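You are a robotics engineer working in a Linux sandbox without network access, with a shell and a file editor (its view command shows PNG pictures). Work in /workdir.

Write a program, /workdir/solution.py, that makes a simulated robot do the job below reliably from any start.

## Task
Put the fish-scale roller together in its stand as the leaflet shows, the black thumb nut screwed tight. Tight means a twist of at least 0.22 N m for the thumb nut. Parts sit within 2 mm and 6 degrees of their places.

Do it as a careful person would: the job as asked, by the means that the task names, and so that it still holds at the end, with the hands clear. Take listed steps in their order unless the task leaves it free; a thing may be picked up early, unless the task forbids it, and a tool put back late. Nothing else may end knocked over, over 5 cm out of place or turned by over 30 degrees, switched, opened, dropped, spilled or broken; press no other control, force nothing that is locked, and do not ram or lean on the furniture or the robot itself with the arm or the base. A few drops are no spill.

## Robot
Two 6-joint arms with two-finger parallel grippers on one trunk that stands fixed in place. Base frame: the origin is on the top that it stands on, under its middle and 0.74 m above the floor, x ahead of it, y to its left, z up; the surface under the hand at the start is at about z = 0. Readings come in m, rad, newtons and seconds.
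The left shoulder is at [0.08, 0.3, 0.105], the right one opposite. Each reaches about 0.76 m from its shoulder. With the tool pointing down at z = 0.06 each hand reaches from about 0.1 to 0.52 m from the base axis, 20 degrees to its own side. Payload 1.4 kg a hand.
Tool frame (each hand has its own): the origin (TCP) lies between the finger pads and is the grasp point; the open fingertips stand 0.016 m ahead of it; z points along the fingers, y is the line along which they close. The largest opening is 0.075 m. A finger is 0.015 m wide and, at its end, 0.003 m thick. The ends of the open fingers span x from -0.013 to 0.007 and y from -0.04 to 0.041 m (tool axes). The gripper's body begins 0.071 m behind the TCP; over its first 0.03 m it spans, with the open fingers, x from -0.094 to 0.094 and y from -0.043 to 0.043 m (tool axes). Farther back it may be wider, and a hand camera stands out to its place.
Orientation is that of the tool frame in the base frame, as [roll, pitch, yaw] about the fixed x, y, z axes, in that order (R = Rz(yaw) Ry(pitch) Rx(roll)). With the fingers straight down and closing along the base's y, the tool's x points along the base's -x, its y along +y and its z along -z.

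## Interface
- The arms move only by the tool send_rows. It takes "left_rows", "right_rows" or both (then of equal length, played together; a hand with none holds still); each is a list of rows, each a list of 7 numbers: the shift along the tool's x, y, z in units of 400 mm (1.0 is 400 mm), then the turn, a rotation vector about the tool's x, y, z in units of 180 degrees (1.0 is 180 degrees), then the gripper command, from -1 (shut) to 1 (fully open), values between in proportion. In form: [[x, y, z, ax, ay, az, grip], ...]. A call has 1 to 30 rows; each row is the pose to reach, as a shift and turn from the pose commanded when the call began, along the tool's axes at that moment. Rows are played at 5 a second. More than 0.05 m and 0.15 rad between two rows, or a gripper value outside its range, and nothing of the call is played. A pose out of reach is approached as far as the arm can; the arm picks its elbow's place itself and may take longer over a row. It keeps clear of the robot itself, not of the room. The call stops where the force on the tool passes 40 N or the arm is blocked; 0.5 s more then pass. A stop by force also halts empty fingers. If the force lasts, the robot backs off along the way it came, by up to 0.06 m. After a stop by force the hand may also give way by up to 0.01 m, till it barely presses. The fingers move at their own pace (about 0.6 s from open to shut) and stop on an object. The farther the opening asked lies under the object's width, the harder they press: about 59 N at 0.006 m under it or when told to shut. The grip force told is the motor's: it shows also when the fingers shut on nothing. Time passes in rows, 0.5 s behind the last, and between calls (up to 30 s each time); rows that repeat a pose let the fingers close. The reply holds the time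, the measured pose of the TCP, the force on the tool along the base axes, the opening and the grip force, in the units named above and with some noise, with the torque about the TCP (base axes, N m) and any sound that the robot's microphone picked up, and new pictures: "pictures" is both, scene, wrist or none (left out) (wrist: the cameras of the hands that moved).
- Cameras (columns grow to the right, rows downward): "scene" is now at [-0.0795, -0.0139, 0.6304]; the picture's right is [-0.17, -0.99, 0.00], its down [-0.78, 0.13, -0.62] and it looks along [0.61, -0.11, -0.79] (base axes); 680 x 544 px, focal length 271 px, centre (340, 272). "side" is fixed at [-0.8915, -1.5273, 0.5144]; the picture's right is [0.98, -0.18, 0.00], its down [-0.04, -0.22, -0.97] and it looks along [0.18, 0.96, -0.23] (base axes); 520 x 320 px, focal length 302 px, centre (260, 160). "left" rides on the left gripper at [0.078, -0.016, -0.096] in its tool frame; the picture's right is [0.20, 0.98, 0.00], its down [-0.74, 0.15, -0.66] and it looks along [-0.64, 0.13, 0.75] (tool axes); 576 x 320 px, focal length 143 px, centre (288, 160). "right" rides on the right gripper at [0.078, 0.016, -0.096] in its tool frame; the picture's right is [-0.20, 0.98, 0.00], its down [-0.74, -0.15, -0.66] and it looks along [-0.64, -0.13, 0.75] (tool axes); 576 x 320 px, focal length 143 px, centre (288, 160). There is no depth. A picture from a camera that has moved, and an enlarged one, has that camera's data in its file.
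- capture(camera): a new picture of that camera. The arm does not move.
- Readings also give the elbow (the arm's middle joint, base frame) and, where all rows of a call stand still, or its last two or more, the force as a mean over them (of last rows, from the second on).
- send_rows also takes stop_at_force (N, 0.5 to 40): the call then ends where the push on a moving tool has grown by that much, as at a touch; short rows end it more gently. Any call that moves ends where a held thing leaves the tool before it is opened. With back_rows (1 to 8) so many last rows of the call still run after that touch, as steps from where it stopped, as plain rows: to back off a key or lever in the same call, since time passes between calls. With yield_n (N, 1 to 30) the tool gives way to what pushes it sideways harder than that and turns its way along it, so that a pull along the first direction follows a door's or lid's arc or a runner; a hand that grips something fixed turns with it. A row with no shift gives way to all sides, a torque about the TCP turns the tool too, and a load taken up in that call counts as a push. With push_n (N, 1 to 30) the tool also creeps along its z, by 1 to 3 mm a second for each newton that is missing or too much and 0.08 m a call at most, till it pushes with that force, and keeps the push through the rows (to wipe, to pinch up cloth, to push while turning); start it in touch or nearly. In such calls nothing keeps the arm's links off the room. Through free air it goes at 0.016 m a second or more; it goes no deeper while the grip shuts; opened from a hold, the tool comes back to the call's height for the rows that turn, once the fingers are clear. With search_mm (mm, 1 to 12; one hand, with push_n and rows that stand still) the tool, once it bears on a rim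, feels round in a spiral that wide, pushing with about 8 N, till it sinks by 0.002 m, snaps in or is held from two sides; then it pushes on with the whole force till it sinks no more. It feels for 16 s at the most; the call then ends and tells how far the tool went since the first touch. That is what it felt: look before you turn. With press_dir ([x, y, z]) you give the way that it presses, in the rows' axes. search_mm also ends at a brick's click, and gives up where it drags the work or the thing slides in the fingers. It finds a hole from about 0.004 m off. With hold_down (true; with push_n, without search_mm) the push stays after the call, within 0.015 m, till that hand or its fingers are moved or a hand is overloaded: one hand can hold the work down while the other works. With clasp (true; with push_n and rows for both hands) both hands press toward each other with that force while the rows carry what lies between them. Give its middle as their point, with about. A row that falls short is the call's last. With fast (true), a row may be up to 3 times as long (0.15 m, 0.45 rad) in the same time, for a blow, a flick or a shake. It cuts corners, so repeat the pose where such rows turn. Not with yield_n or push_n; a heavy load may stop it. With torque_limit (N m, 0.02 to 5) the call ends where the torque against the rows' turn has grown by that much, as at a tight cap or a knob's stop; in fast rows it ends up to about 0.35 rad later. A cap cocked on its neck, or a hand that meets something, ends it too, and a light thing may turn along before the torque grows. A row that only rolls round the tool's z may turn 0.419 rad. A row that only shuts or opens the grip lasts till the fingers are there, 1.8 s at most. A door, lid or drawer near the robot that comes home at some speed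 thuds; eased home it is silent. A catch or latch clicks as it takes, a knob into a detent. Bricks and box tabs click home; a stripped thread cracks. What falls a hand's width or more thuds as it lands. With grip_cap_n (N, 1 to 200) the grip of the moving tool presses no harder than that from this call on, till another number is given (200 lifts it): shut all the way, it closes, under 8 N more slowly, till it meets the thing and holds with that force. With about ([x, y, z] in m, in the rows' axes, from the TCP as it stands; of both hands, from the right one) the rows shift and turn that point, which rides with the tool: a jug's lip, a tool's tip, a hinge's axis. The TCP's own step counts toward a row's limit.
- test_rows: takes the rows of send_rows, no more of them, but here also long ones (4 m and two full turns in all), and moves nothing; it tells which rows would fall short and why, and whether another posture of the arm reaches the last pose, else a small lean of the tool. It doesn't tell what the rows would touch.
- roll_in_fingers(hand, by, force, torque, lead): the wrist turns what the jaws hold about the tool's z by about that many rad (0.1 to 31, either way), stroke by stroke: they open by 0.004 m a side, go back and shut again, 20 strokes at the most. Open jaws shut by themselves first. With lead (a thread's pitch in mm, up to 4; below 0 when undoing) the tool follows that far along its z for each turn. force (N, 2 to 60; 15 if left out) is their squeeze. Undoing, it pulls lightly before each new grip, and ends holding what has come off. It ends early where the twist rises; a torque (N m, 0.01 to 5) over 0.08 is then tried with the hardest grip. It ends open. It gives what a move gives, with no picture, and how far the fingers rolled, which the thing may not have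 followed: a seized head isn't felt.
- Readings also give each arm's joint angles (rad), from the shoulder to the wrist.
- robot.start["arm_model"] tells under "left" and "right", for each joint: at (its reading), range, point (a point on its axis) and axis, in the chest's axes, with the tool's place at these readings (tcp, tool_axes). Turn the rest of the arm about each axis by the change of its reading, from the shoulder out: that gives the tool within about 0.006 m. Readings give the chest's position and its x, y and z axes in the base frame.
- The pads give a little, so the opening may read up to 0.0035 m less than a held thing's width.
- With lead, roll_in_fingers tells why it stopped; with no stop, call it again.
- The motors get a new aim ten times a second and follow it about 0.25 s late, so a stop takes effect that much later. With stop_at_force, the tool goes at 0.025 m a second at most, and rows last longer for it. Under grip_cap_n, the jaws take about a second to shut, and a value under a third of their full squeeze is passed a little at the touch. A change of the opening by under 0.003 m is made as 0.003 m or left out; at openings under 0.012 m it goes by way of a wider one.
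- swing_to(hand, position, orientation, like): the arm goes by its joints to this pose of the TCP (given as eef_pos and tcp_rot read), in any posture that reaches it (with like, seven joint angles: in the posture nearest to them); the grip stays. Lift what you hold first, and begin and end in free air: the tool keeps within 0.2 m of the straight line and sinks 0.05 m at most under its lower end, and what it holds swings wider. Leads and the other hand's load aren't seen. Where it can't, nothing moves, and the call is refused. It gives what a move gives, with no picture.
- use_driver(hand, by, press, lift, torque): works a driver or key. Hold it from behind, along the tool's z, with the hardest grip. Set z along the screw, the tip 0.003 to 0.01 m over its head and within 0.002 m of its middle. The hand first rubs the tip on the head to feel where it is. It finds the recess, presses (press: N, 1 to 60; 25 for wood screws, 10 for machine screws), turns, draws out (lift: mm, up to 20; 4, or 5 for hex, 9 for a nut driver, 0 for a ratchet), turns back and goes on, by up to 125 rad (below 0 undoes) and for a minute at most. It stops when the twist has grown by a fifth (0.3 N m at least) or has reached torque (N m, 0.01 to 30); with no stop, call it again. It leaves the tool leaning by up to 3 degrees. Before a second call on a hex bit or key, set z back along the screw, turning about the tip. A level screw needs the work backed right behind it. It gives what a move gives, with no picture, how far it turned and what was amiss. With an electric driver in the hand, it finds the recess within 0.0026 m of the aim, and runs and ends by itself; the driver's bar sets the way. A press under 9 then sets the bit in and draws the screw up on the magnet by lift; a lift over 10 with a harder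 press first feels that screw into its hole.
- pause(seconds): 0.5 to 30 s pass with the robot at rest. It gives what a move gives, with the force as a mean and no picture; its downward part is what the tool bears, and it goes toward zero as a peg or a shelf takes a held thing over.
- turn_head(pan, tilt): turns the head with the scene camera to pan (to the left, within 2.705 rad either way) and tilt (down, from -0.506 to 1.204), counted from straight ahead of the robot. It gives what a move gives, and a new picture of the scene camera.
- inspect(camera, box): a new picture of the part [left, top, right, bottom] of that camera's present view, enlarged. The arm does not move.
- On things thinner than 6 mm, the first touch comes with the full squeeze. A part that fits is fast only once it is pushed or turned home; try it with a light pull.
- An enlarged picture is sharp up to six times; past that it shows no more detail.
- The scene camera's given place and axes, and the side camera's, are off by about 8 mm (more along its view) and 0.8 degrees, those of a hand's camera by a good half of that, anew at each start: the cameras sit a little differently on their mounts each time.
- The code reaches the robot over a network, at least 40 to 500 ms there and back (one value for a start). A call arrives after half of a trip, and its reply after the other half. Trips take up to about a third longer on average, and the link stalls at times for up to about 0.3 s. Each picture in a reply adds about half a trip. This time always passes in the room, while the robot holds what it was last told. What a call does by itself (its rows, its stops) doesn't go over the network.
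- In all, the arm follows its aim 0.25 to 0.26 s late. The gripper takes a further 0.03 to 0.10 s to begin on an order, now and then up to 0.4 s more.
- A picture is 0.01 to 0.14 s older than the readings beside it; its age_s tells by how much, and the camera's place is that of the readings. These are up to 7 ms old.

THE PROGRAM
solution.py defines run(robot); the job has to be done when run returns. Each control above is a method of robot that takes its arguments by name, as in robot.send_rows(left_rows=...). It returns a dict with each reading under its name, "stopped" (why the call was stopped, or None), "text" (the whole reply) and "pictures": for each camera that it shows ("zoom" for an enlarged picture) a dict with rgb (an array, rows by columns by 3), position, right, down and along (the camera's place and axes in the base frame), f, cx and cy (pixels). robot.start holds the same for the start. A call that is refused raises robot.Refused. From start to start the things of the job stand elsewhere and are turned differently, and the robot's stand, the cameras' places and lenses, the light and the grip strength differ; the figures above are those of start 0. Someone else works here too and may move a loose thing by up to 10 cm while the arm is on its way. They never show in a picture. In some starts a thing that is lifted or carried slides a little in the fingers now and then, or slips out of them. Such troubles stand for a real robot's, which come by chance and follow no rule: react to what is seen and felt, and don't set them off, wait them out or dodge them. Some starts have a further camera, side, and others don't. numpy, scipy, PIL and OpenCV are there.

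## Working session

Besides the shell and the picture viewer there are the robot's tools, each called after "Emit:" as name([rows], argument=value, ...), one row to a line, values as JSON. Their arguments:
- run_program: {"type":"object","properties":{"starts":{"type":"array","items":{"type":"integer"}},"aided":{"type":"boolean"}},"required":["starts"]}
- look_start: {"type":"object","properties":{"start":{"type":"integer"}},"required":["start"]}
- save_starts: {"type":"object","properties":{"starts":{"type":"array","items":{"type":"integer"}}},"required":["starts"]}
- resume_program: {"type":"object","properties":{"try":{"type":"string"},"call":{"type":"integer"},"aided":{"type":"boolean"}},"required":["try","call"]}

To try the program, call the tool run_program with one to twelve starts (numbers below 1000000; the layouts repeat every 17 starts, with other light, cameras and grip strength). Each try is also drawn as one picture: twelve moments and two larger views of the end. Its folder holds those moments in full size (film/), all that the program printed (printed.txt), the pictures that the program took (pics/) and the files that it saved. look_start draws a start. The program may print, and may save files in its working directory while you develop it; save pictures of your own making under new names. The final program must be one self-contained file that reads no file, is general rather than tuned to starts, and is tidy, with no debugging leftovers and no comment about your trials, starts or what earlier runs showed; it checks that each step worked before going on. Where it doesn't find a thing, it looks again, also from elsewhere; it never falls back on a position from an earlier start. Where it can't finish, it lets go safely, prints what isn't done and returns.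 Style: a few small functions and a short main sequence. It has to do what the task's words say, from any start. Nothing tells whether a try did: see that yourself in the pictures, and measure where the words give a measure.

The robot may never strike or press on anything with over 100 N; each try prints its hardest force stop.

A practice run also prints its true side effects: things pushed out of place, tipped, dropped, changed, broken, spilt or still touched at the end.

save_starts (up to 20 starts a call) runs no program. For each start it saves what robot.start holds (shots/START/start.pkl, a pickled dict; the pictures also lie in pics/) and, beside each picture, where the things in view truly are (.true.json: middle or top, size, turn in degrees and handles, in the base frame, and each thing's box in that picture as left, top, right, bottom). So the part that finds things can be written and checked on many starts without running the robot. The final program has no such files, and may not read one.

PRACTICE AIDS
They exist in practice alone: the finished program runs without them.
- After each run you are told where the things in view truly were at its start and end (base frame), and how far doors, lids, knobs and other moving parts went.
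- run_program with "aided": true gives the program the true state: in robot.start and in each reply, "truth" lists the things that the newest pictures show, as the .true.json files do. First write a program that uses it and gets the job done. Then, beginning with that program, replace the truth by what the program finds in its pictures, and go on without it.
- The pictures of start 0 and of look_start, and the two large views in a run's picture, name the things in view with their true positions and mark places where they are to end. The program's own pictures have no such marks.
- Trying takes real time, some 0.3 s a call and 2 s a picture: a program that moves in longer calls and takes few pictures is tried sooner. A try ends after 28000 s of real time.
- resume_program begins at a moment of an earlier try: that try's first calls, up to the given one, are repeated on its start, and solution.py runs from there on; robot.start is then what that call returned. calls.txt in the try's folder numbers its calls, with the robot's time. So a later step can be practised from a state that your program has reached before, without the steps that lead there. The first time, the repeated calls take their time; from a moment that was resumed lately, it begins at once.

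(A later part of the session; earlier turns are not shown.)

View /workdir/runs/002_start0/film.png

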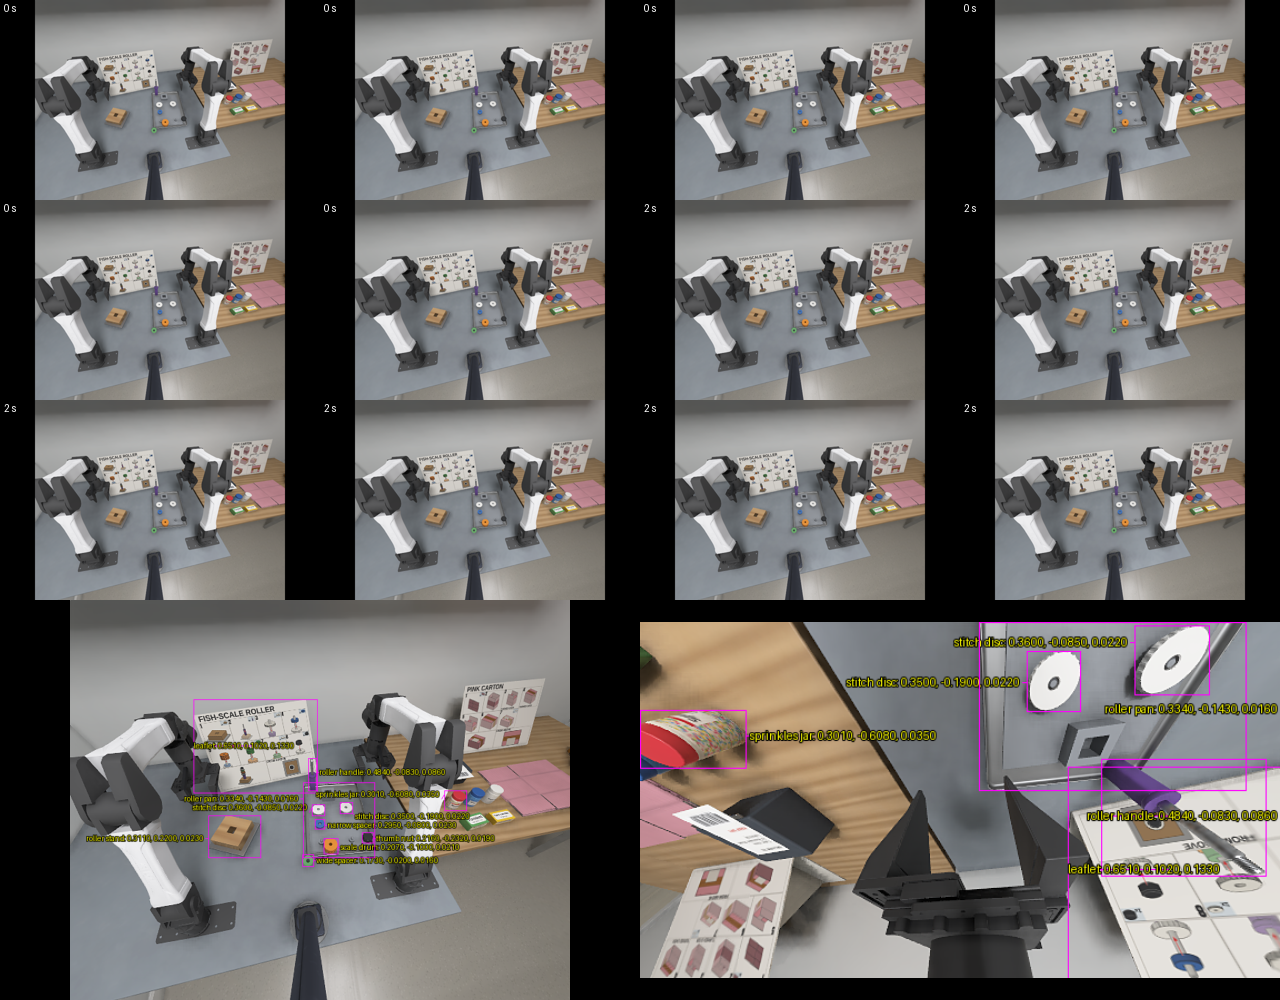

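View /workdir/runs/002_start0/z0.png

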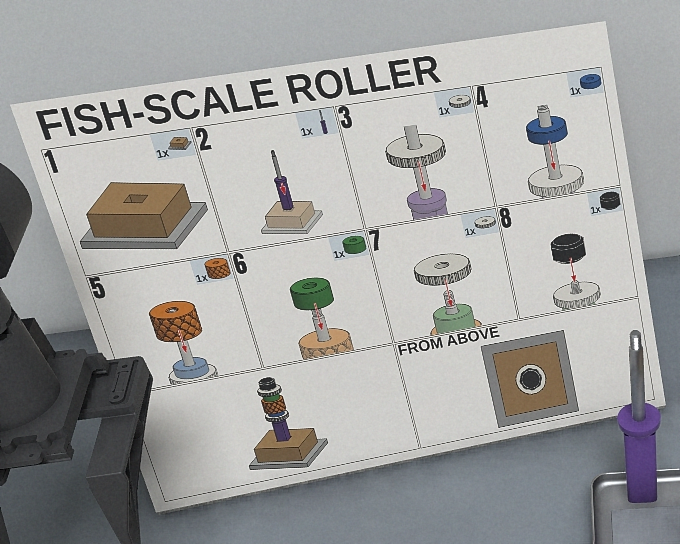

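View /workdir/runs/002_start0/z1.png

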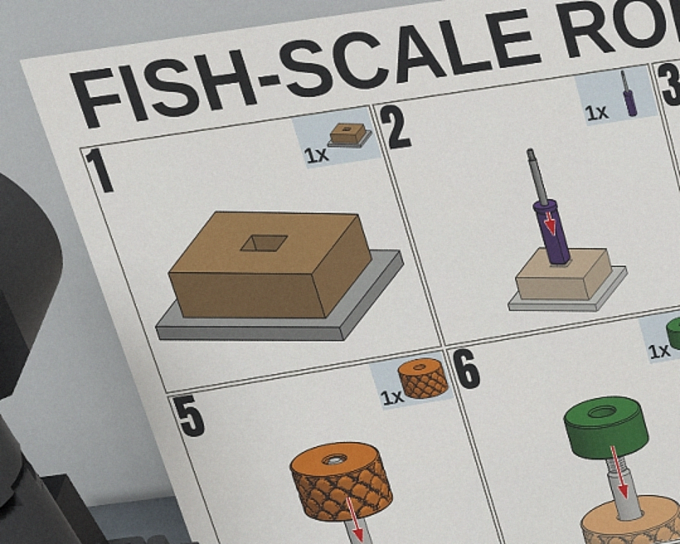

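View /workdir/runs/002_start0/z2.png

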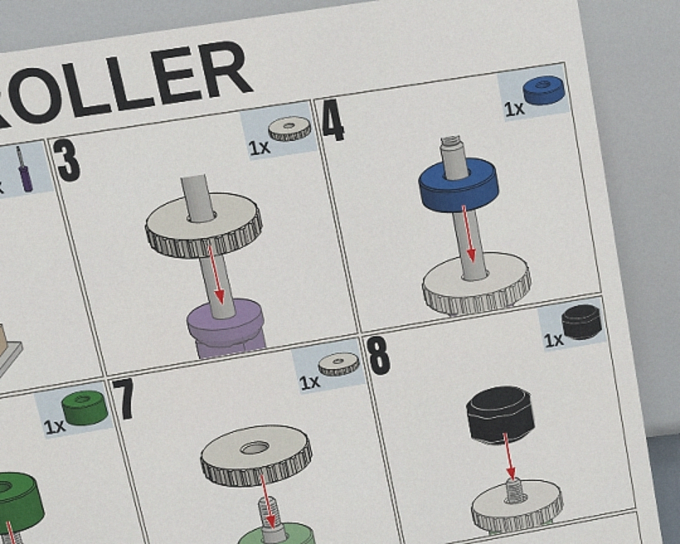

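View /workdir/runs/002_start0/z3.png

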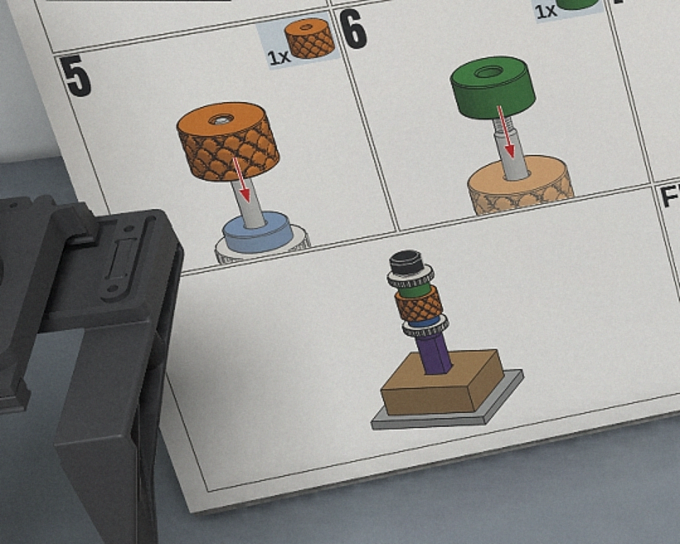

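View /workdir/runs/002_start0/z5.png

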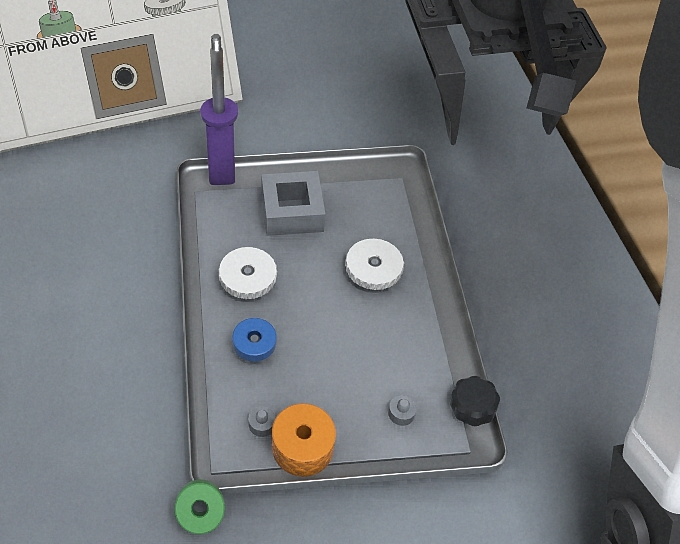

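View /workdir/runs/002_start0/z6.png

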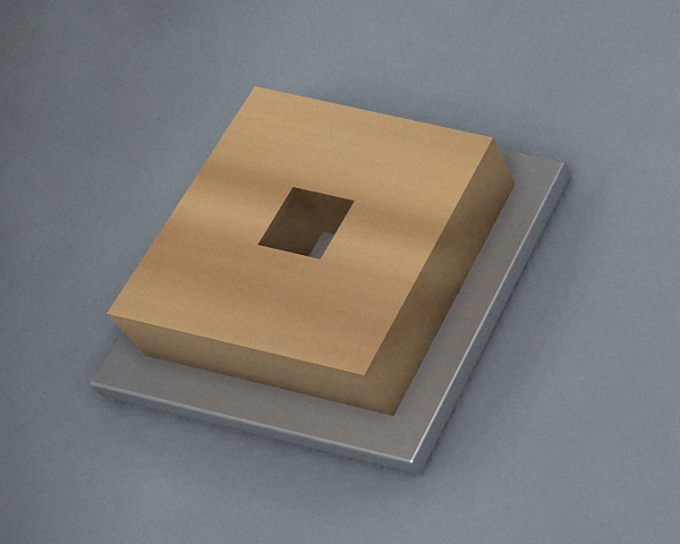

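```bash
cd /workdir; cat > show.py <<'EOF'
import pickle, json, numpy as np
from PIL import Image
ims=[]
for s in range(17):
    d=pickle.load(open(f'shots/{s}/start.pkl','rb'))
    t=json.load(open(f'shots/{s}/pics/000_scene.true.json'))
    if s==0: print(t if isinstance(t,dict) else t[:2])
    things = t['things'] if isinstance(t,dict) and 'things' in t else t
    print('---',s, list(d['pictures']), d['head pan, tilt'], d['left_eef_pos'], d['right_eef_pos'], d['pictures']['scene']['position'], d['pictures']['scene']['f'], d['pictures']['left']['f'])
    for o in things:
        print('   ',o['name'],o['centre'],o['yaw'],o['tilt'],o['foot_top_z'], o['size'] if s<2 else '')
    ims.append(d['pictures']['scene']['rgb'])
for k in range(0,17,6):
    sub=ims[k:k+6]
    while len(sub)<6: sub.append(np.zeros_like(ims[0]))
    Image.fromarray(np.vstack([np.hstack(sub[:3]),np.hstack(sub[3:])])).save(f'pics/all{k//6}.png')
EOF
python3 show.py
```

```text
{'time_s': 0.0, 'things': [{'name': 'roller stand', 'centre': [0.311, 0.22, 0.023], 'size': [0.13, 0.13, 0.045], 'yaw': -114.0, 'tilt': 0, 'foot_top_z': [0.0, 0.045], 'box': [188, 293, 259, 350]}, {'name': 'roller handle', 'centre': [0.484, -0.083, 0.086], 'size': [0.032, 0.032, 0.164], 'yaw': -97.0, 'tilt': 0, 'foot_top_z': [0.004, 0.168], 'box': [324, 215, 335, 259]}, {'name': 'stitch disc', 'centre': [0.35, -0.19, 0.022], 'size': [0.048, 0.048, 0.008], 'yaw': -95.0, 'tilt': 0, 'foot_top_z': [0.018, 0.026], 'box': [367, 275, 384, 290]}, {'name': 'narrow spacer', 'centre': [0.295, -0.08, 0.023], 'size': [0.034, 0.034, 0.01], 'yaw': -95.0, 'tilt': 0, 'foot_top_z': [0.018, 0.028], 'box': [333, 298, 346, 311]}, {'name': 'scale drum', 'centre': [0.207, -0.1, 0.021], 'size': [0.045, 0.045, 0.026], 'yaw': 101.0, 'tilt': 0, 'foot_top_z':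 [0.008, 0.034], 'box': [345, 324, 364, 345]}, {'name': 'wide spacer', 'centre': [0.173, -0.02, 0.016], 'size': [0.034, 0.034, 0.016], 'yaw': -167.0, 'tilt': 33, 'foot_top_z': [-0.002, 0.034], 'box': [316, 346, 331, 362]}, {'name': 'stitch disc', 'centre': [0.36, -0.085, 0.022], 'size': [0.048, 0.048, 0.008], 'yaw': -95.0, 'tilt': 0, 'foot_top_z': [0.018, 0.026], 'box': [329, 278, 346, 293]}, {'name': 'thumb nut', 'centre': [0.216, -0.232, 0.019], 'size': [0.034, 0.034, 0.02], 'yaw': 117.0, 'tilt': 5, 'foot_top_z': [0.007, 0.031], 'box': [397, 316, 412, 330]}, {'name': 'roller pan', 'centre': [0.334, -0.143, 0.016], 'size': [0.23, 0.32, 0.032], 'yaw': -95.0, 'tilt': 0, 'foot_top_z': [0.0, 0.032], 'box': [317, 248, 414, 350]}, {'name': 'leaflet', 'centre': [0.651, 0.102, 0.133], 'size': [0.42, 0.193, 0.265], 'yaw': -83.0, 'tilt': 0, 'foot_top_z': [0.0, 0.265], 'box': [168, 135, 336, 262]}, {'name': 'sprinkles jar', 'centre': [0.301, -0.608, 0.035], 'size': [0.044, 0.044, 0.069], 'yaw': -93.0, 'tilt': 0, 'foot_top_z': [0.0, 0.069], 'box': [509, 259, 539, 286]}, {'name': 'garnish pan', 'centre': [0.503, -0.132, -0.247], 'size': [0.23, 0.32, 0.026], 'yaw': -88.0, 'tilt': 0, 'foot_top_z': [-0.26, -0.234]}]}
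--- 0 ['scene', 'right', 'left', 'side'] [-0.171, 0.906] [0.3961, 0.2952, 0.1204] [0.3963, -0.2954, 0.1237] [-0.0795 -0.0139  0.6304] 270.6 142.7
    roller stand [0.311, 0.22, 0.023] -114.0 0 [0.0, 0.045] [0.13, 0.13, 0.045]
    roller handle [0.484, -0.083, 0.086] -97.0 0 [0.004, 0.168] [0.032, 0.032, 0.164]
    stitch disc [0.35, -0.19, 0.022] -95.0 0 [0.018, 0.026] [0.048, 0.048, 0.008]
    narrow spacer [0.295, -0.08, 0.023] -95.0 0 [0.018, 0.028] [0.034, 0.034, 0.01]
    scale drum [0.207, -0.1, 0.021] 101.0 0 [0.008, 0.034] [0.045, 0.045, 0.026]
    wide spacer [0.173, -0.02, 0.016] -167.0 33 [-0.002, 0.034] [0.034, 0.034, 0.016]
    stitch disc [0.36, -0.085, 0.022] -95.0 0 [0.018, 0.026] [0.048, 0.048, 0.008]
    thumb nut [0.216, -0.232, 0.019] 117.0 5 [0.007, 0.031] [0.034, 0.034, 0.02]
    roller pan [0.334, -0.143, 0.016] -95.0 0 [0.0, 0.032] [0.23, 0.32, 0.032]
    leaflet [0.651, 0.102, 0.133] -83.0 0 [0.0, 0.265] [0.42, 0.193, 0.265]
    sprinkles jar [0.301, -0.608, 0.035] -93.0 0 [0.0, 0.069] [0.044, 0.044, 0.069]
    garnish pan [0.503, -0.132, -0.247] -88.0 0 [-0.26, -0.234] [0.23, 0.32, 0.026]
--- 1 ['scene', 'right', 'left', 'side'] [-0.288, 0.99] [0.3869, 0.2215, 0.1291] [0.3966, -0.2948, 0.1236] [-0.0862 -0.0218  0.6224] 322.1 142.7
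    roller stand [0.148, 0.059, 0.023] -76.0 0 [0.0, 0.045] [0.13, 0.13, 0.045]
    roller handle [0.504, -0.048, 0.086] 19.0 0 [0.004, 0.168] [0.032, 0.032, 0.164]
    stitch disc [0.439, -0.174, 0.022] -59.0 0 [0.018, 0.026] [0.048, 0.048, 0.008]
    narrow spacer [0.33, -0.117, 0.023] -59.0 0 [0.018, 0.028] [0.034, 0.034, 0.01]
    scale drum [0.184, -0.141, 0.013] 140.0 0 [0.0, 0.026] [0.045, 0.045, 0.026]
    wide spacer [0.307, -0.328, 0.016] 132.0 32 [-0.002, 0.033] [0.034, 0.034, 0.016]
    stitch disc [0.386, -0.084, 0.022] -59.0 0 [0.018, 0.026] [0.048, 0.048, 0.008]
    thumb nut [0.244, -0.327, 0.01] 10.0 0 [0.0, 0.02] [0.034, 0.034, 0.02]
    leaflet [0.475, 0.32, 0.133] -59.0 0 [0.0, 0.265] [0.42, 0.193, 0.265]
    roller pan [0.399, -0.146, 0.016] -59.0 0 [0.0, 0.032] [0.23, 0.32, 0.032]
    sprinkles jar [0.568, -0.604, 0.035] -64.0 0 [0.0, 0.069] [0.044, 0.044, 0.069]
    pond cake [0.348, 0.185, -0.221] -59.0 0 [-0.26, -0.183] [0.34, 0.25, 0.077]
    garnish pan [0.512, -0.09, -0.247] -59.0 0 [-0.26, -0.234] [0.23, 0.32, 0.026]
--- 2 ['scene', 'right', 'left', 'side'] [-0.052, 0.979] [0.3988, 0.2955, 0.1288] [0.3962, -0.2958, 0.124] [-0.0832 -0.0039  0.6246] 332.3 142.7
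    roller stand [0.223, 0.208, 0.023] 0.0 0 [0.0, 0.045] 
    roller handle [0.542, -0.137, 0.017] 1.0 99 [-0.012, 0.046] 
    stitch disc [0.348, -0.202, 0.022] -89.0 0 [0.018, 0.026] 
    narrow spacer [0.282, -0.098, 0.023] -89.0 0 [0.018, 0.028] 
    scale drum [0.148, -0.214, 0.02] -71.0 22 [-0.002, 0.043] 
    wide spacer [0.133, -0.146, 0.008] 171.0 0 [0.0, 0.016] 
    stitch disc [0.347, -0.097, 0.022] -89.0 0 [0.018, 0.026] 
    thumb nut [0.114, -0.074, 0.01] 81.0 0 [0.0, 0.02] 
    roller pan [0.327, -0.157, 0.016] -89.0 0 [0.0, 0.032] 
    leaflet [0.621, 0.152, 0.133] -87.0 0 [0.0, 0.265] 
    sprinkles jar [0.243, -0.638, 0.035] -94.0 0 [0.0, 0.069] 
--- 3 ['scene', 'right', 'left', 'side'] [0.031, 0.974] [0.3964, 0.2954, 0.1281] [0.3966, -0.2954, 0.1292] [-0.0826  0.0024  0.6246] 299.5 142.7
    roller stand [0.221, 0.172, 0.023] -23.0 0 [0.0, 0.045] 
    roller handle [0.566, 0.039, 0.016] 13.0 98 [-0.011, 0.044] 
    stitch disc [0.388, -0.12, 0.022] -77.0 0 [0.018, 0.026] 
    narrow spacer [0.301, -0.032, 0.023] -77.0 0 [0.018, 0.028] 
    scale drum [0.24, -0.245, 0.02] -5.0 22 [-0.002, 0.043] 
    wide spacer [0.293, -0.2, 0.02] 100.0 14 [0.008, 0.032] 
    stitch disc [0.364, -0.017, 0.022] -77.0 0 [0.018, 0.026] 
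    thumb nut [0.131, -0.034, 0.01] -49.0 0 [0.0, 0.02] 
    leaflet [0.58, 0.273, 0.133] -79.0 0 [0.0, 0.265] 
    roller pan [0.358, -0.08, 0.016] -77.0 0 [0.0, 0.032] 
    sprinkles jar [0.379, -0.568, 0.035] -82.0 0 [0.0, 0.069] 
    pond cake [0.41, 0.25, -0.221] -77.0 0 [-0.26, -0.183] 
    garnish pan [0.482, -0.062, -0.247] -77.0 0 [-0.26, -0.234] 
--- 4 ['scene', 'right', 'left', 'side'] [0.108, 0.951] [0.3972, 0.2954, 0.1208] [0.3965, -0.2949, 0.124] [-0.0818  0.0085  0.6268] 305.4 142.7
    roller stand [0.221, 0.152, 0.023] 113.0 0 [0.0, 0.045] 
    roller handle [0.463, 0.019, 0.09] 47.0 0 [0.008, 0.172] 
    stitch disc [0.365, -0.124, 0.022] -89.0 0 [0.018, 0.026] 
    narrow spacer [0.298, -0.02, 0.023] -89.0 0 [0.018, 0.028] 
    scale drum [0.233, -0.095, 0.026] 52.0 14 [0.006, 0.047] 
    wide spacer [0.165, -0.117, 0.008] 128.0 0 [0.0, 0.016] 
    stitch disc [0.363, -0.019, 0.022] -89.0 0 [0.018, 0.026] 
    thumb nut [0.197, -0.217, 0.01] 50.0 0 [0.0, 0.02] 
    roller pan [0.344, -0.08, 0.016] -89.0 0 [0.0, 0.032] 
    leaflet [0.626, 0.145, 0.133] -78.0 0 [0.0, 0.265] 
    sprinkles jar [0.331, -0.574, 0.035] -88.0 0 [0.0, 0.069] 
    pond cake [0.451, 0.235, -0.221] -83.0 0 [-0.26, -0.183] 
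    garnish pan [0.489, -0.082, -0.247] -83.0 0 [-0.26, -0.234] 
--- 5 ['scene', 'right', 'left', 'side'] [0.003, 1.077] [0.3978, 0.2954, 0.1095] [0.3976, -0.2945, 0.1303] [-9.030e-02  2.000e-04  6.173e-01] 299.5 142.7
    roller stand [0.219, 0.135, 0.023] -97.0 0 [0.0, 0.045] 
    roller handle [0.421, -0.1, 0.09] -124.0 0 [0.008, 0.172] 
    stitch disc [0.346, -0.235, 0.022] -96.0 0 [0.018, 0.026] 
    narrow spacer [0.292, -0.124, 0.023] -96.0 0 [0.018, 0.028] 
    scale drum [0.141, -0.068, 0.013] -143.0 0 [0.0, 0.026] 
    wide spacer [0.128, -0.166, 0.008] -53.0 0 [0.0, 0.016] 
    stitch disc [0.357, -0.13, 0.022] -96.0 0 [0.018, 0.026] 
    thumb nut [0.187, -0.187, 0.019] 56.0 5 [0.007, 0.031] 
    roller pan [0.331, -0.188, 0.016] -96.0 0 [0.0, 0.032] 
    leaflet [0.654, 0.135, 0.133] -102.0 0 [0.0, 0.265] 
    sprinkles jar [0.19, -0.656, 0.035] -101.0 0 [0.0, 0.069] 
--- 6 ['scene', 'right', 'left', 'side'] [0.145, 0.988] [0.3962, 0.2952, 0.1212] [0.3972, -0.2953, 0.1238] [-0.0846  0.0109  0.624 ] 305.8 142.7
    roller stand [0.263, 0.157, 0.023] 11.0 0 [0.0, 0.045] 
    roller handle [0.392, -0.167, 0.09] 62.0 0 [0.008, 0.172] 
    stitch disc [0.332, -0.166, 0.022] -83.0 0 [0.018, 0.026] 
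    narrow spacer [0.254, -0.071, 0.023] -83.0 0 [0.018, 0.028] 
    scale drum [0.139, -0.184, 0.022] 73.0 27 [-0.004, 0.047] 
    wide spacer [0.127, -0.093, 0.015] -122.0 30 [-0.004, 0.034] 
    stitch disc [0.318, -0.062, 0.022] -83.0 0 [0.018, 0.026] 
    thumb nut [0.22, -0.22, 0.018] 64.0 0 [0.008, 0.028] 
    roller pan [0.306, -0.124, 0.016] -83.0 0 [0.0, 0.032] 
    leaflet [0.601, 0.12, 0.133] -84.0 0 [0.0, 0.265] 
    sprinkles jar [0.295, -0.635, 0.035] -91.0 0 [0.0, 0.069] 
--- 7 ['scene', 'right', 'left', 'side'] [0.339, 0.96] [0.398, 0.2956, 0.1136] [0.3994, -0.2958, 0.1273] [-0.0863  0.026   0.6261] 283.5 142.7
    roller stand [0.223, 0.312, 0.023] -105.0 0 [0.0, 0.045] 
    roller handle [0.553, -0.165, 0.016] -87.0 99 [-0.012, 0.045] 
    stitch disc [0.349, -0.136, 0.022] -90.0 0 [0.018, 0.026] 
    narrow spacer [0.284, -0.031, 0.023] -90.0 0 [0.018, 0.028] 
    scale drum [0.267, -0.14, 0.021] -111.0 0 [0.008, 0.034] 
    wide spacer [0.129, -0.084, 0.008] -107.0 0 [0.0, 0.016] 
    stitch disc [0.349, -0.031, 0.022] -90.0 0 [0.018, 0.026] 
    thumb nut [0.272, -0.221, 0.014] 138.0 24 [-0.005, 0.033] 
    leaflet [0.607, 0.191, 0.133] -88.0 0 [0.0, 0.265] 
    roller pan [0.329, -0.091, 0.016] -90.0 0 [0.0, 0.032] 
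    sprinkles jar [0.24, -0.571, 0.035] -95.0 0 [0.0, 0.069] 
    garnish pan [0.454, -0.101, -0.247] -90.0 0 [-0.26, -0.234] 
--- 8 ['scene', 'right', 'left', 'side'] [0.218, 0.923] [0.3969, 0.2954, 0.1209] [0.3973, -0.2948, 0.124] [-0.0814  0.0174  0.6289] 301.0 142.7
    roller stand [0.334, 0.237, 0.023] -152.0 0 [0.0, 0.045] 
    roller handle [0.548, -0.076, 0.055] -99.0 59 [-0.001, 0.111] 
    stitch disc [0.365, -0.174, 0.022] -95.0 0 [0.018, 0.026] 
    narrow spacer [0.309, -0.064, 0.023] -95.0 0 [0.018, 0.028] 
    scale drum [0.189, -0.132, 0.027] 174.0 0 [0.014, 0.04] 
    wide spacer [0.239, -0.223, 0.019] -151.0 28 [0.001, 0.037] 
    stitch disc [0.374, -0.069, 0.022] -95.0 0 [0.018, 0.026] 
    thumb nut [0.123, -0.094, 0.01] -64.0 0 [0.0, 0.02] 
    roller pan [0.349, -0.127, 0.016] -95.0 0 [0.0, 0.032] 
    sprinkles jar [0.194, -0.564, 0.035] -103.0 0 [0.0, 0.069] 
    leaflet [0.685, 0.059, 0.133] -98.0 0 [0.0, 0.265] 
    pond cake [0.521, 0.186, -0.221] -98.0 0 [-0.26, -0.183] 
    garnish pan [0.475, -0.13, -0.247] -98.0 0 [-0.26, -0.234] 
--- 9 ['scene', 'right', 'left', 'side'] [0.072, 0.983] [0.3967, 0.2952, 0.1173] [0.3979, -0.295, 0.1229] [-0.0836  0.0055  0.6243] 273.2 142.7
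    roller stand [0.332, 0.243, 0.023] 180.0 0 [0.0, 0.045] 
    roller handle [0.449, -0.015, 0.086] 134.0 0 [0.004, 0.168] 
    stitch disc [0.298, -0.121, 0.022] -104.0 0 [0.018, 0.026] 
    narrow spacer [0.261, -0.003, 0.023] -104.0 0 [0.018, 0.028] 
    scale drum [0.232, -0.067, 0.021] 50.0 0 [0.008, 0.034] 
    wide spacer [0.151, -0.116, 0.016] 143.0 0 [0.008, 0.024] 
    stitch disc [0.324, -0.019, 0.022] -104.0 0 [0.018, 0.026] 
    thumb nut [0.219, -0.153, 0.019] 173.0 4 [0.007, 0.03] 
    roller pan [0.29, -0.072, 0.016] -104.0 0 [0.0, 0.032] 
    leaflet [0.658, 0.105, 0.133] -96.0 0 [0.0, 0.265] 
    sprinkles jar [0.157, -0.563, 0.035] -105.0 0 [0.0, 0.069] 
    garnish pan [0.452, -0.139, -0.247] -100.0 0 [-0.26, -0.234] 
--- 10 ['scene', 'right', 'left', 'side'] [0.127, 1.105] [0.3961, 0.2955, 0.1202] [0.3966, -0.2959, 0.1234] [-0.0931  0.0086  0.6154] 293.3 142.7
    roller stand [0.193, 0.142, 0.023] -158.0 0 [0.0, 0.045] 
    roller handle [0.46, -0.087, 0.086] -84.0 0 [0.004, 0.168] 
    stitch disc [0.321, -0.157, 0.022] -102.0 0 [0.018, 0.026] 
    narrow spacer [0.278, -0.041, 0.023] -102.0 0 [0.018, 0.028] 
    scale drum [0.232, -0.152, 0.021] 119.0 0 [0.008, 0.034] 
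    wide spacer [0.118, -0.036, 0.008] 1.0 0 [0.0, 0.016] 
    stitch disc [0.342, -0.054, 0.022] -102.0 0 [0.018, 0.026] 
    thumb nut [0.094, -0.118, 0.01] 55.0 0 [0.0, 0.02] 
    roller pan [0.31, -0.109, 0.016] -102.0 0 [0.0, 0.032] 
    leaflet [0.656, 0.178, 0.133] -101.0 0 [0.0, 0.265] 
    sprinkles jar [0.125, -0.561, 0.035] -107.0 0 [0.0, 0.069] 
    pond cake [0.495, 0.169, -0.221] -102.0 0 [-0.26, -0.183] 
    garnish pan [0.43, -0.144, -0.247] -102.0 0 [-0.26, -0.234] 
    fin pan [0.56, 0.483, -0.226] -102.0 0 [-0.26, -0.192] 
--- 11 ['scene', 'right', 'left', 'side'] [0.197, 1.04] [0.3975, 0.2958, 0.1251] [0.3968, -0.2956, 0.1239] [-0.0889  0.0141  0.6201] 257.3 142.7
    roller stand [0.282, 0.282, 0.023] -125.0 0 [0.0, 0.045] 
    roller handle [0.269, -0.155, 0.09] -101.0 0 [0.008, 0.172] 
    stitch disc [0.333, -0.154, 0.022] -99.0 0 [0.018, 0.026] 
    narrow spacer [0.285, -0.04, 0.023] -99.0 0 [0.018, 0.028] 
    scale drum [0.143, -0.033, 0.013] 68.0 0 [0.0, 0.026] 
    wide spacer [0.141, -0.202, 0.017] 143.0 40 [-0.003, 0.036] 
    stitch disc [0.349, -0.05, 0.022] -99.0 0 [0.018, 0.026] 
    thumb nut [0.182, -0.116, 0.018] -3.0 0 [0.008, 0.028] 
    roller pan [0.32, -0.106, 0.016] -99.0 0 [0.0, 0.032] 
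    leaflet [0.664, 0.11, 0.133] -98.0 0 [0.0, 0.265] 
    sprinkles jar [0.155, -0.566, 0.035] -104.0 0 [0.0, 0.069] 
--- 12 ['scene', 'right', 'left', 'side'] [0.049, 0.995] [0.3974, 0.2947, 0.1134] [0.3976, -0.2956, 0.123] [-0.0843  0.0038  0.6234] 288.6 142.7
    roller stand [0.236, 0.151, 0.023] 143.0 0 [0.0, 0.045] 
    roller handle [0.474, -0.135, 0.09] -168.0 0 [0.008, 0.172] 
    stitch disc [0.387, -0.118, 0.022] -77.0 0 [0.018, 0.026] 
    narrow spacer [0.3, -0.03, 0.023] -77.0 0 [0.018, 0.028] 
    scale drum [0.194, -0.16, 0.021] 172.0 24 [-0.003, 0.044] 
    wide spacer [0.299, -0.171, 0.016] 10.0 0 [0.008, 0.024] 
    stitch disc [0.364, -0.016, 0.022] -77.0 0 [0.018, 0.026] 
    thumb nut [0.116, -0.077, 0.01] -142.0 0 [0.0, 0.02] 
    leaflet [0.561, 0.307, 0.133] -78.0 0 [0.0, 0.265] 
    roller pan [0.358, -0.079, 0.016] -77.0 0 [0.0, 0.032] 
    sprinkles jar [0.375, -0.567, 0.035] -82.0 0 [0.0, 0.069] 
--- 13 ['scene', 'right', 'left', 'side'] [0.017, 1.026] [0.3957, 0.2956, 0.1212] [0.3963, -0.2952, 0.1243] [-0.0866  0.0012  0.621 ] 324.4 142.7
    roller stand [0.237, 0.145, 0.023] 48.0 0 [0.0, 0.045] 
    roller handle [0.46, -0.227, 0.09] 78.0 0 [0.008, 0.172] 
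    stitch disc [0.357, -0.218, 0.022] -89.0 0 [0.018, 0.026] 
    narrow spacer [0.29, -0.114, 0.023] -89.0 0 [0.018, 0.028] 
    scale drum [0.195, -0.067, 0.027] 140.0 0 [0.014, 0.04] 
    wide spacer [0.15, -0.283, 0.008] 7.0 0 [0.0, 0.016] 
    stitch disc [0.355, -0.113, 0.022] -89.0 0 [0.018, 0.026] 
    thumb nut [0.123, -0.146, 0.01] -103.0 0 [0.0, 0.02] 
    roller pan [0.336, -0.173, 0.016] -89.0 0 [0.0, 0.032] 
    leaflet [0.609, 0.181, 0.133] -95.0 0 [0.0, 0.265] 
    garnish pan [0.461, -0.182, -0.247] -89.0 0 [-0.26, -0.234] 
    pond cake [0.457, 0.138, -0.221] -89.0 0 [-0.26, -0.183] 
    sprinkles jar [0.253, -0.655, 0.035] -94.0 0 [0.0, 0.069] 
    fin pan [0.453, 0.458, -0.226] -89.0 0 [-0.26, -0.192] 
--- 14 ['scene', 'right', 'left', 'side'] [-0.038, 0.997] [0.3987, 0.2951, 0.1317] [0.3922, -0.2953, 0.1274] [-0.0845 -0.0029  0.6232] 351.3 142.7
    roller stand [0.235, 0.142, 0.023] 106.0 0 [0.0, 0.045] 
    roller handle [0.469, -0.042, 0.086] -21.0 0 [0.004, 0.168] 
    stitch disc [0.353, -0.116, 0.022] -86.0 0 [0.018, 0.026] 
    narrow spacer [0.281, -0.016, 0.023] -86.0 0 [0.018, 0.028] 
    scale drum [0.153, -0.115, 0.02] 118.0 21 [-0.003, 0.043] 
    wide spacer [0.254, -0.183, 0.019] -36.0 30 [0.0, 0.038] 
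    stitch disc [0.346, -0.011, 0.022] -86.0 0 [0.018, 0.026] 
    thumb nut [0.288, -0.121, 0.018] -86.0 0 [0.008, 0.028] 
    leaflet [0.624, 0.244, 0.133] -90.0 0 [0.0, 0.265] 
    roller pan [0.33, -0.073, 0.016] -86.0 0 [0.0, 0.032] 
    sprinkles jar [0.317, -0.589, 0.035] -92.0 0 [0.0, 0.069] 
    garnish pan [0.504, -0.107, -0.247] -87.0 0 [-0.26, -0.234] 
--- 15 ['scene', 'right', 'left', 'side'] [-0.161, 0.977] [0.3951, 0.2954, 0.1205] [0.3967, -0.2952, 0.1238] [-0.0841 -0.0123  0.6247] 340.1 142.7
    roller stand [0.26, 0.172, 0.023] -64.0 0 [0.0, 0.045] 
    roller handle [0.449, -0.144, 0.09] -18.0 0 [0.008, 0.172] 
    stitch disc [0.352, -0.248, 0.022] -94.0 0 [0.018, 0.026] 
    narrow spacer [0.294, -0.139, 0.023] -94.0 0 [0.018, 0.028] 
    scale drum [0.181, -0.225, 0.026] -22.0 14 [0.006, 0.046] 
    wide spacer [0.193, -0.325, 0.008] 55.0 0 [0.0, 0.016] 
    stitch disc [0.358, -0.143, 0.022] -94.0 0 [0.018, 0.026] 
    thumb nut [0.1, -0.123, 0.01] -147.0 0 [0.0, 0.02] 
    roller pan [0.334, -0.201, 0.016] -94.0 0 [0.0, 0.032] 
    leaflet [0.653, 0.084, 0.133] -92.0 0 [0.0, 0.265] 
    sprinkles jar [0.213, -0.675, 0.035] -99.0 0 [0.0, 0.069] 
--- 16 ['scene', 'right', 'left', 'side'] [0.028, 1.028] [0.3964, 0.2953, 0.1256] [0.3971, -0.2956, 0.128] [-0.0867  0.0021  0.6209] 266.9 142.7
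    roller stand [0.241, 0.12, 0.023] 55.0 0 [0.0, 0.045] 
    roller handle [0.503, -0.119, 0.016] -4.0 99 [-0.013, 0.045] 
    stitch disc [0.297, -0.183, 0.022] -94.0 0 [0.018, 0.026] 
    narrow spacer [0.239, -0.074, 0.023] -94.0 0 [0.018, 0.028] 
    scale drum [0.078, -0.106, 0.013] 179.0 0 [0.0, 0.026] 
    wide spacer [0.231, -0.13, 0.016] 113.0 0 [0.008, 0.024] 
    stitch disc [0.304, -0.078, 0.022] -94.0 0 [0.018, 0.026] 
    thumb nut [0.111, -0.037, 0.014] -30.0 26 [-0.005, 0.033] 
    roller pan [0.28, -0.137, 0.016] -94.0 0 [0.0, 0.032] 
    leaflet [0.583, 0.113, 0.133] -93.0 0 [0.0, 0.265] 
    sprinkles jar [0.157, -0.622, 0.035] -99.0 0 [0.0, 0.069] 
```

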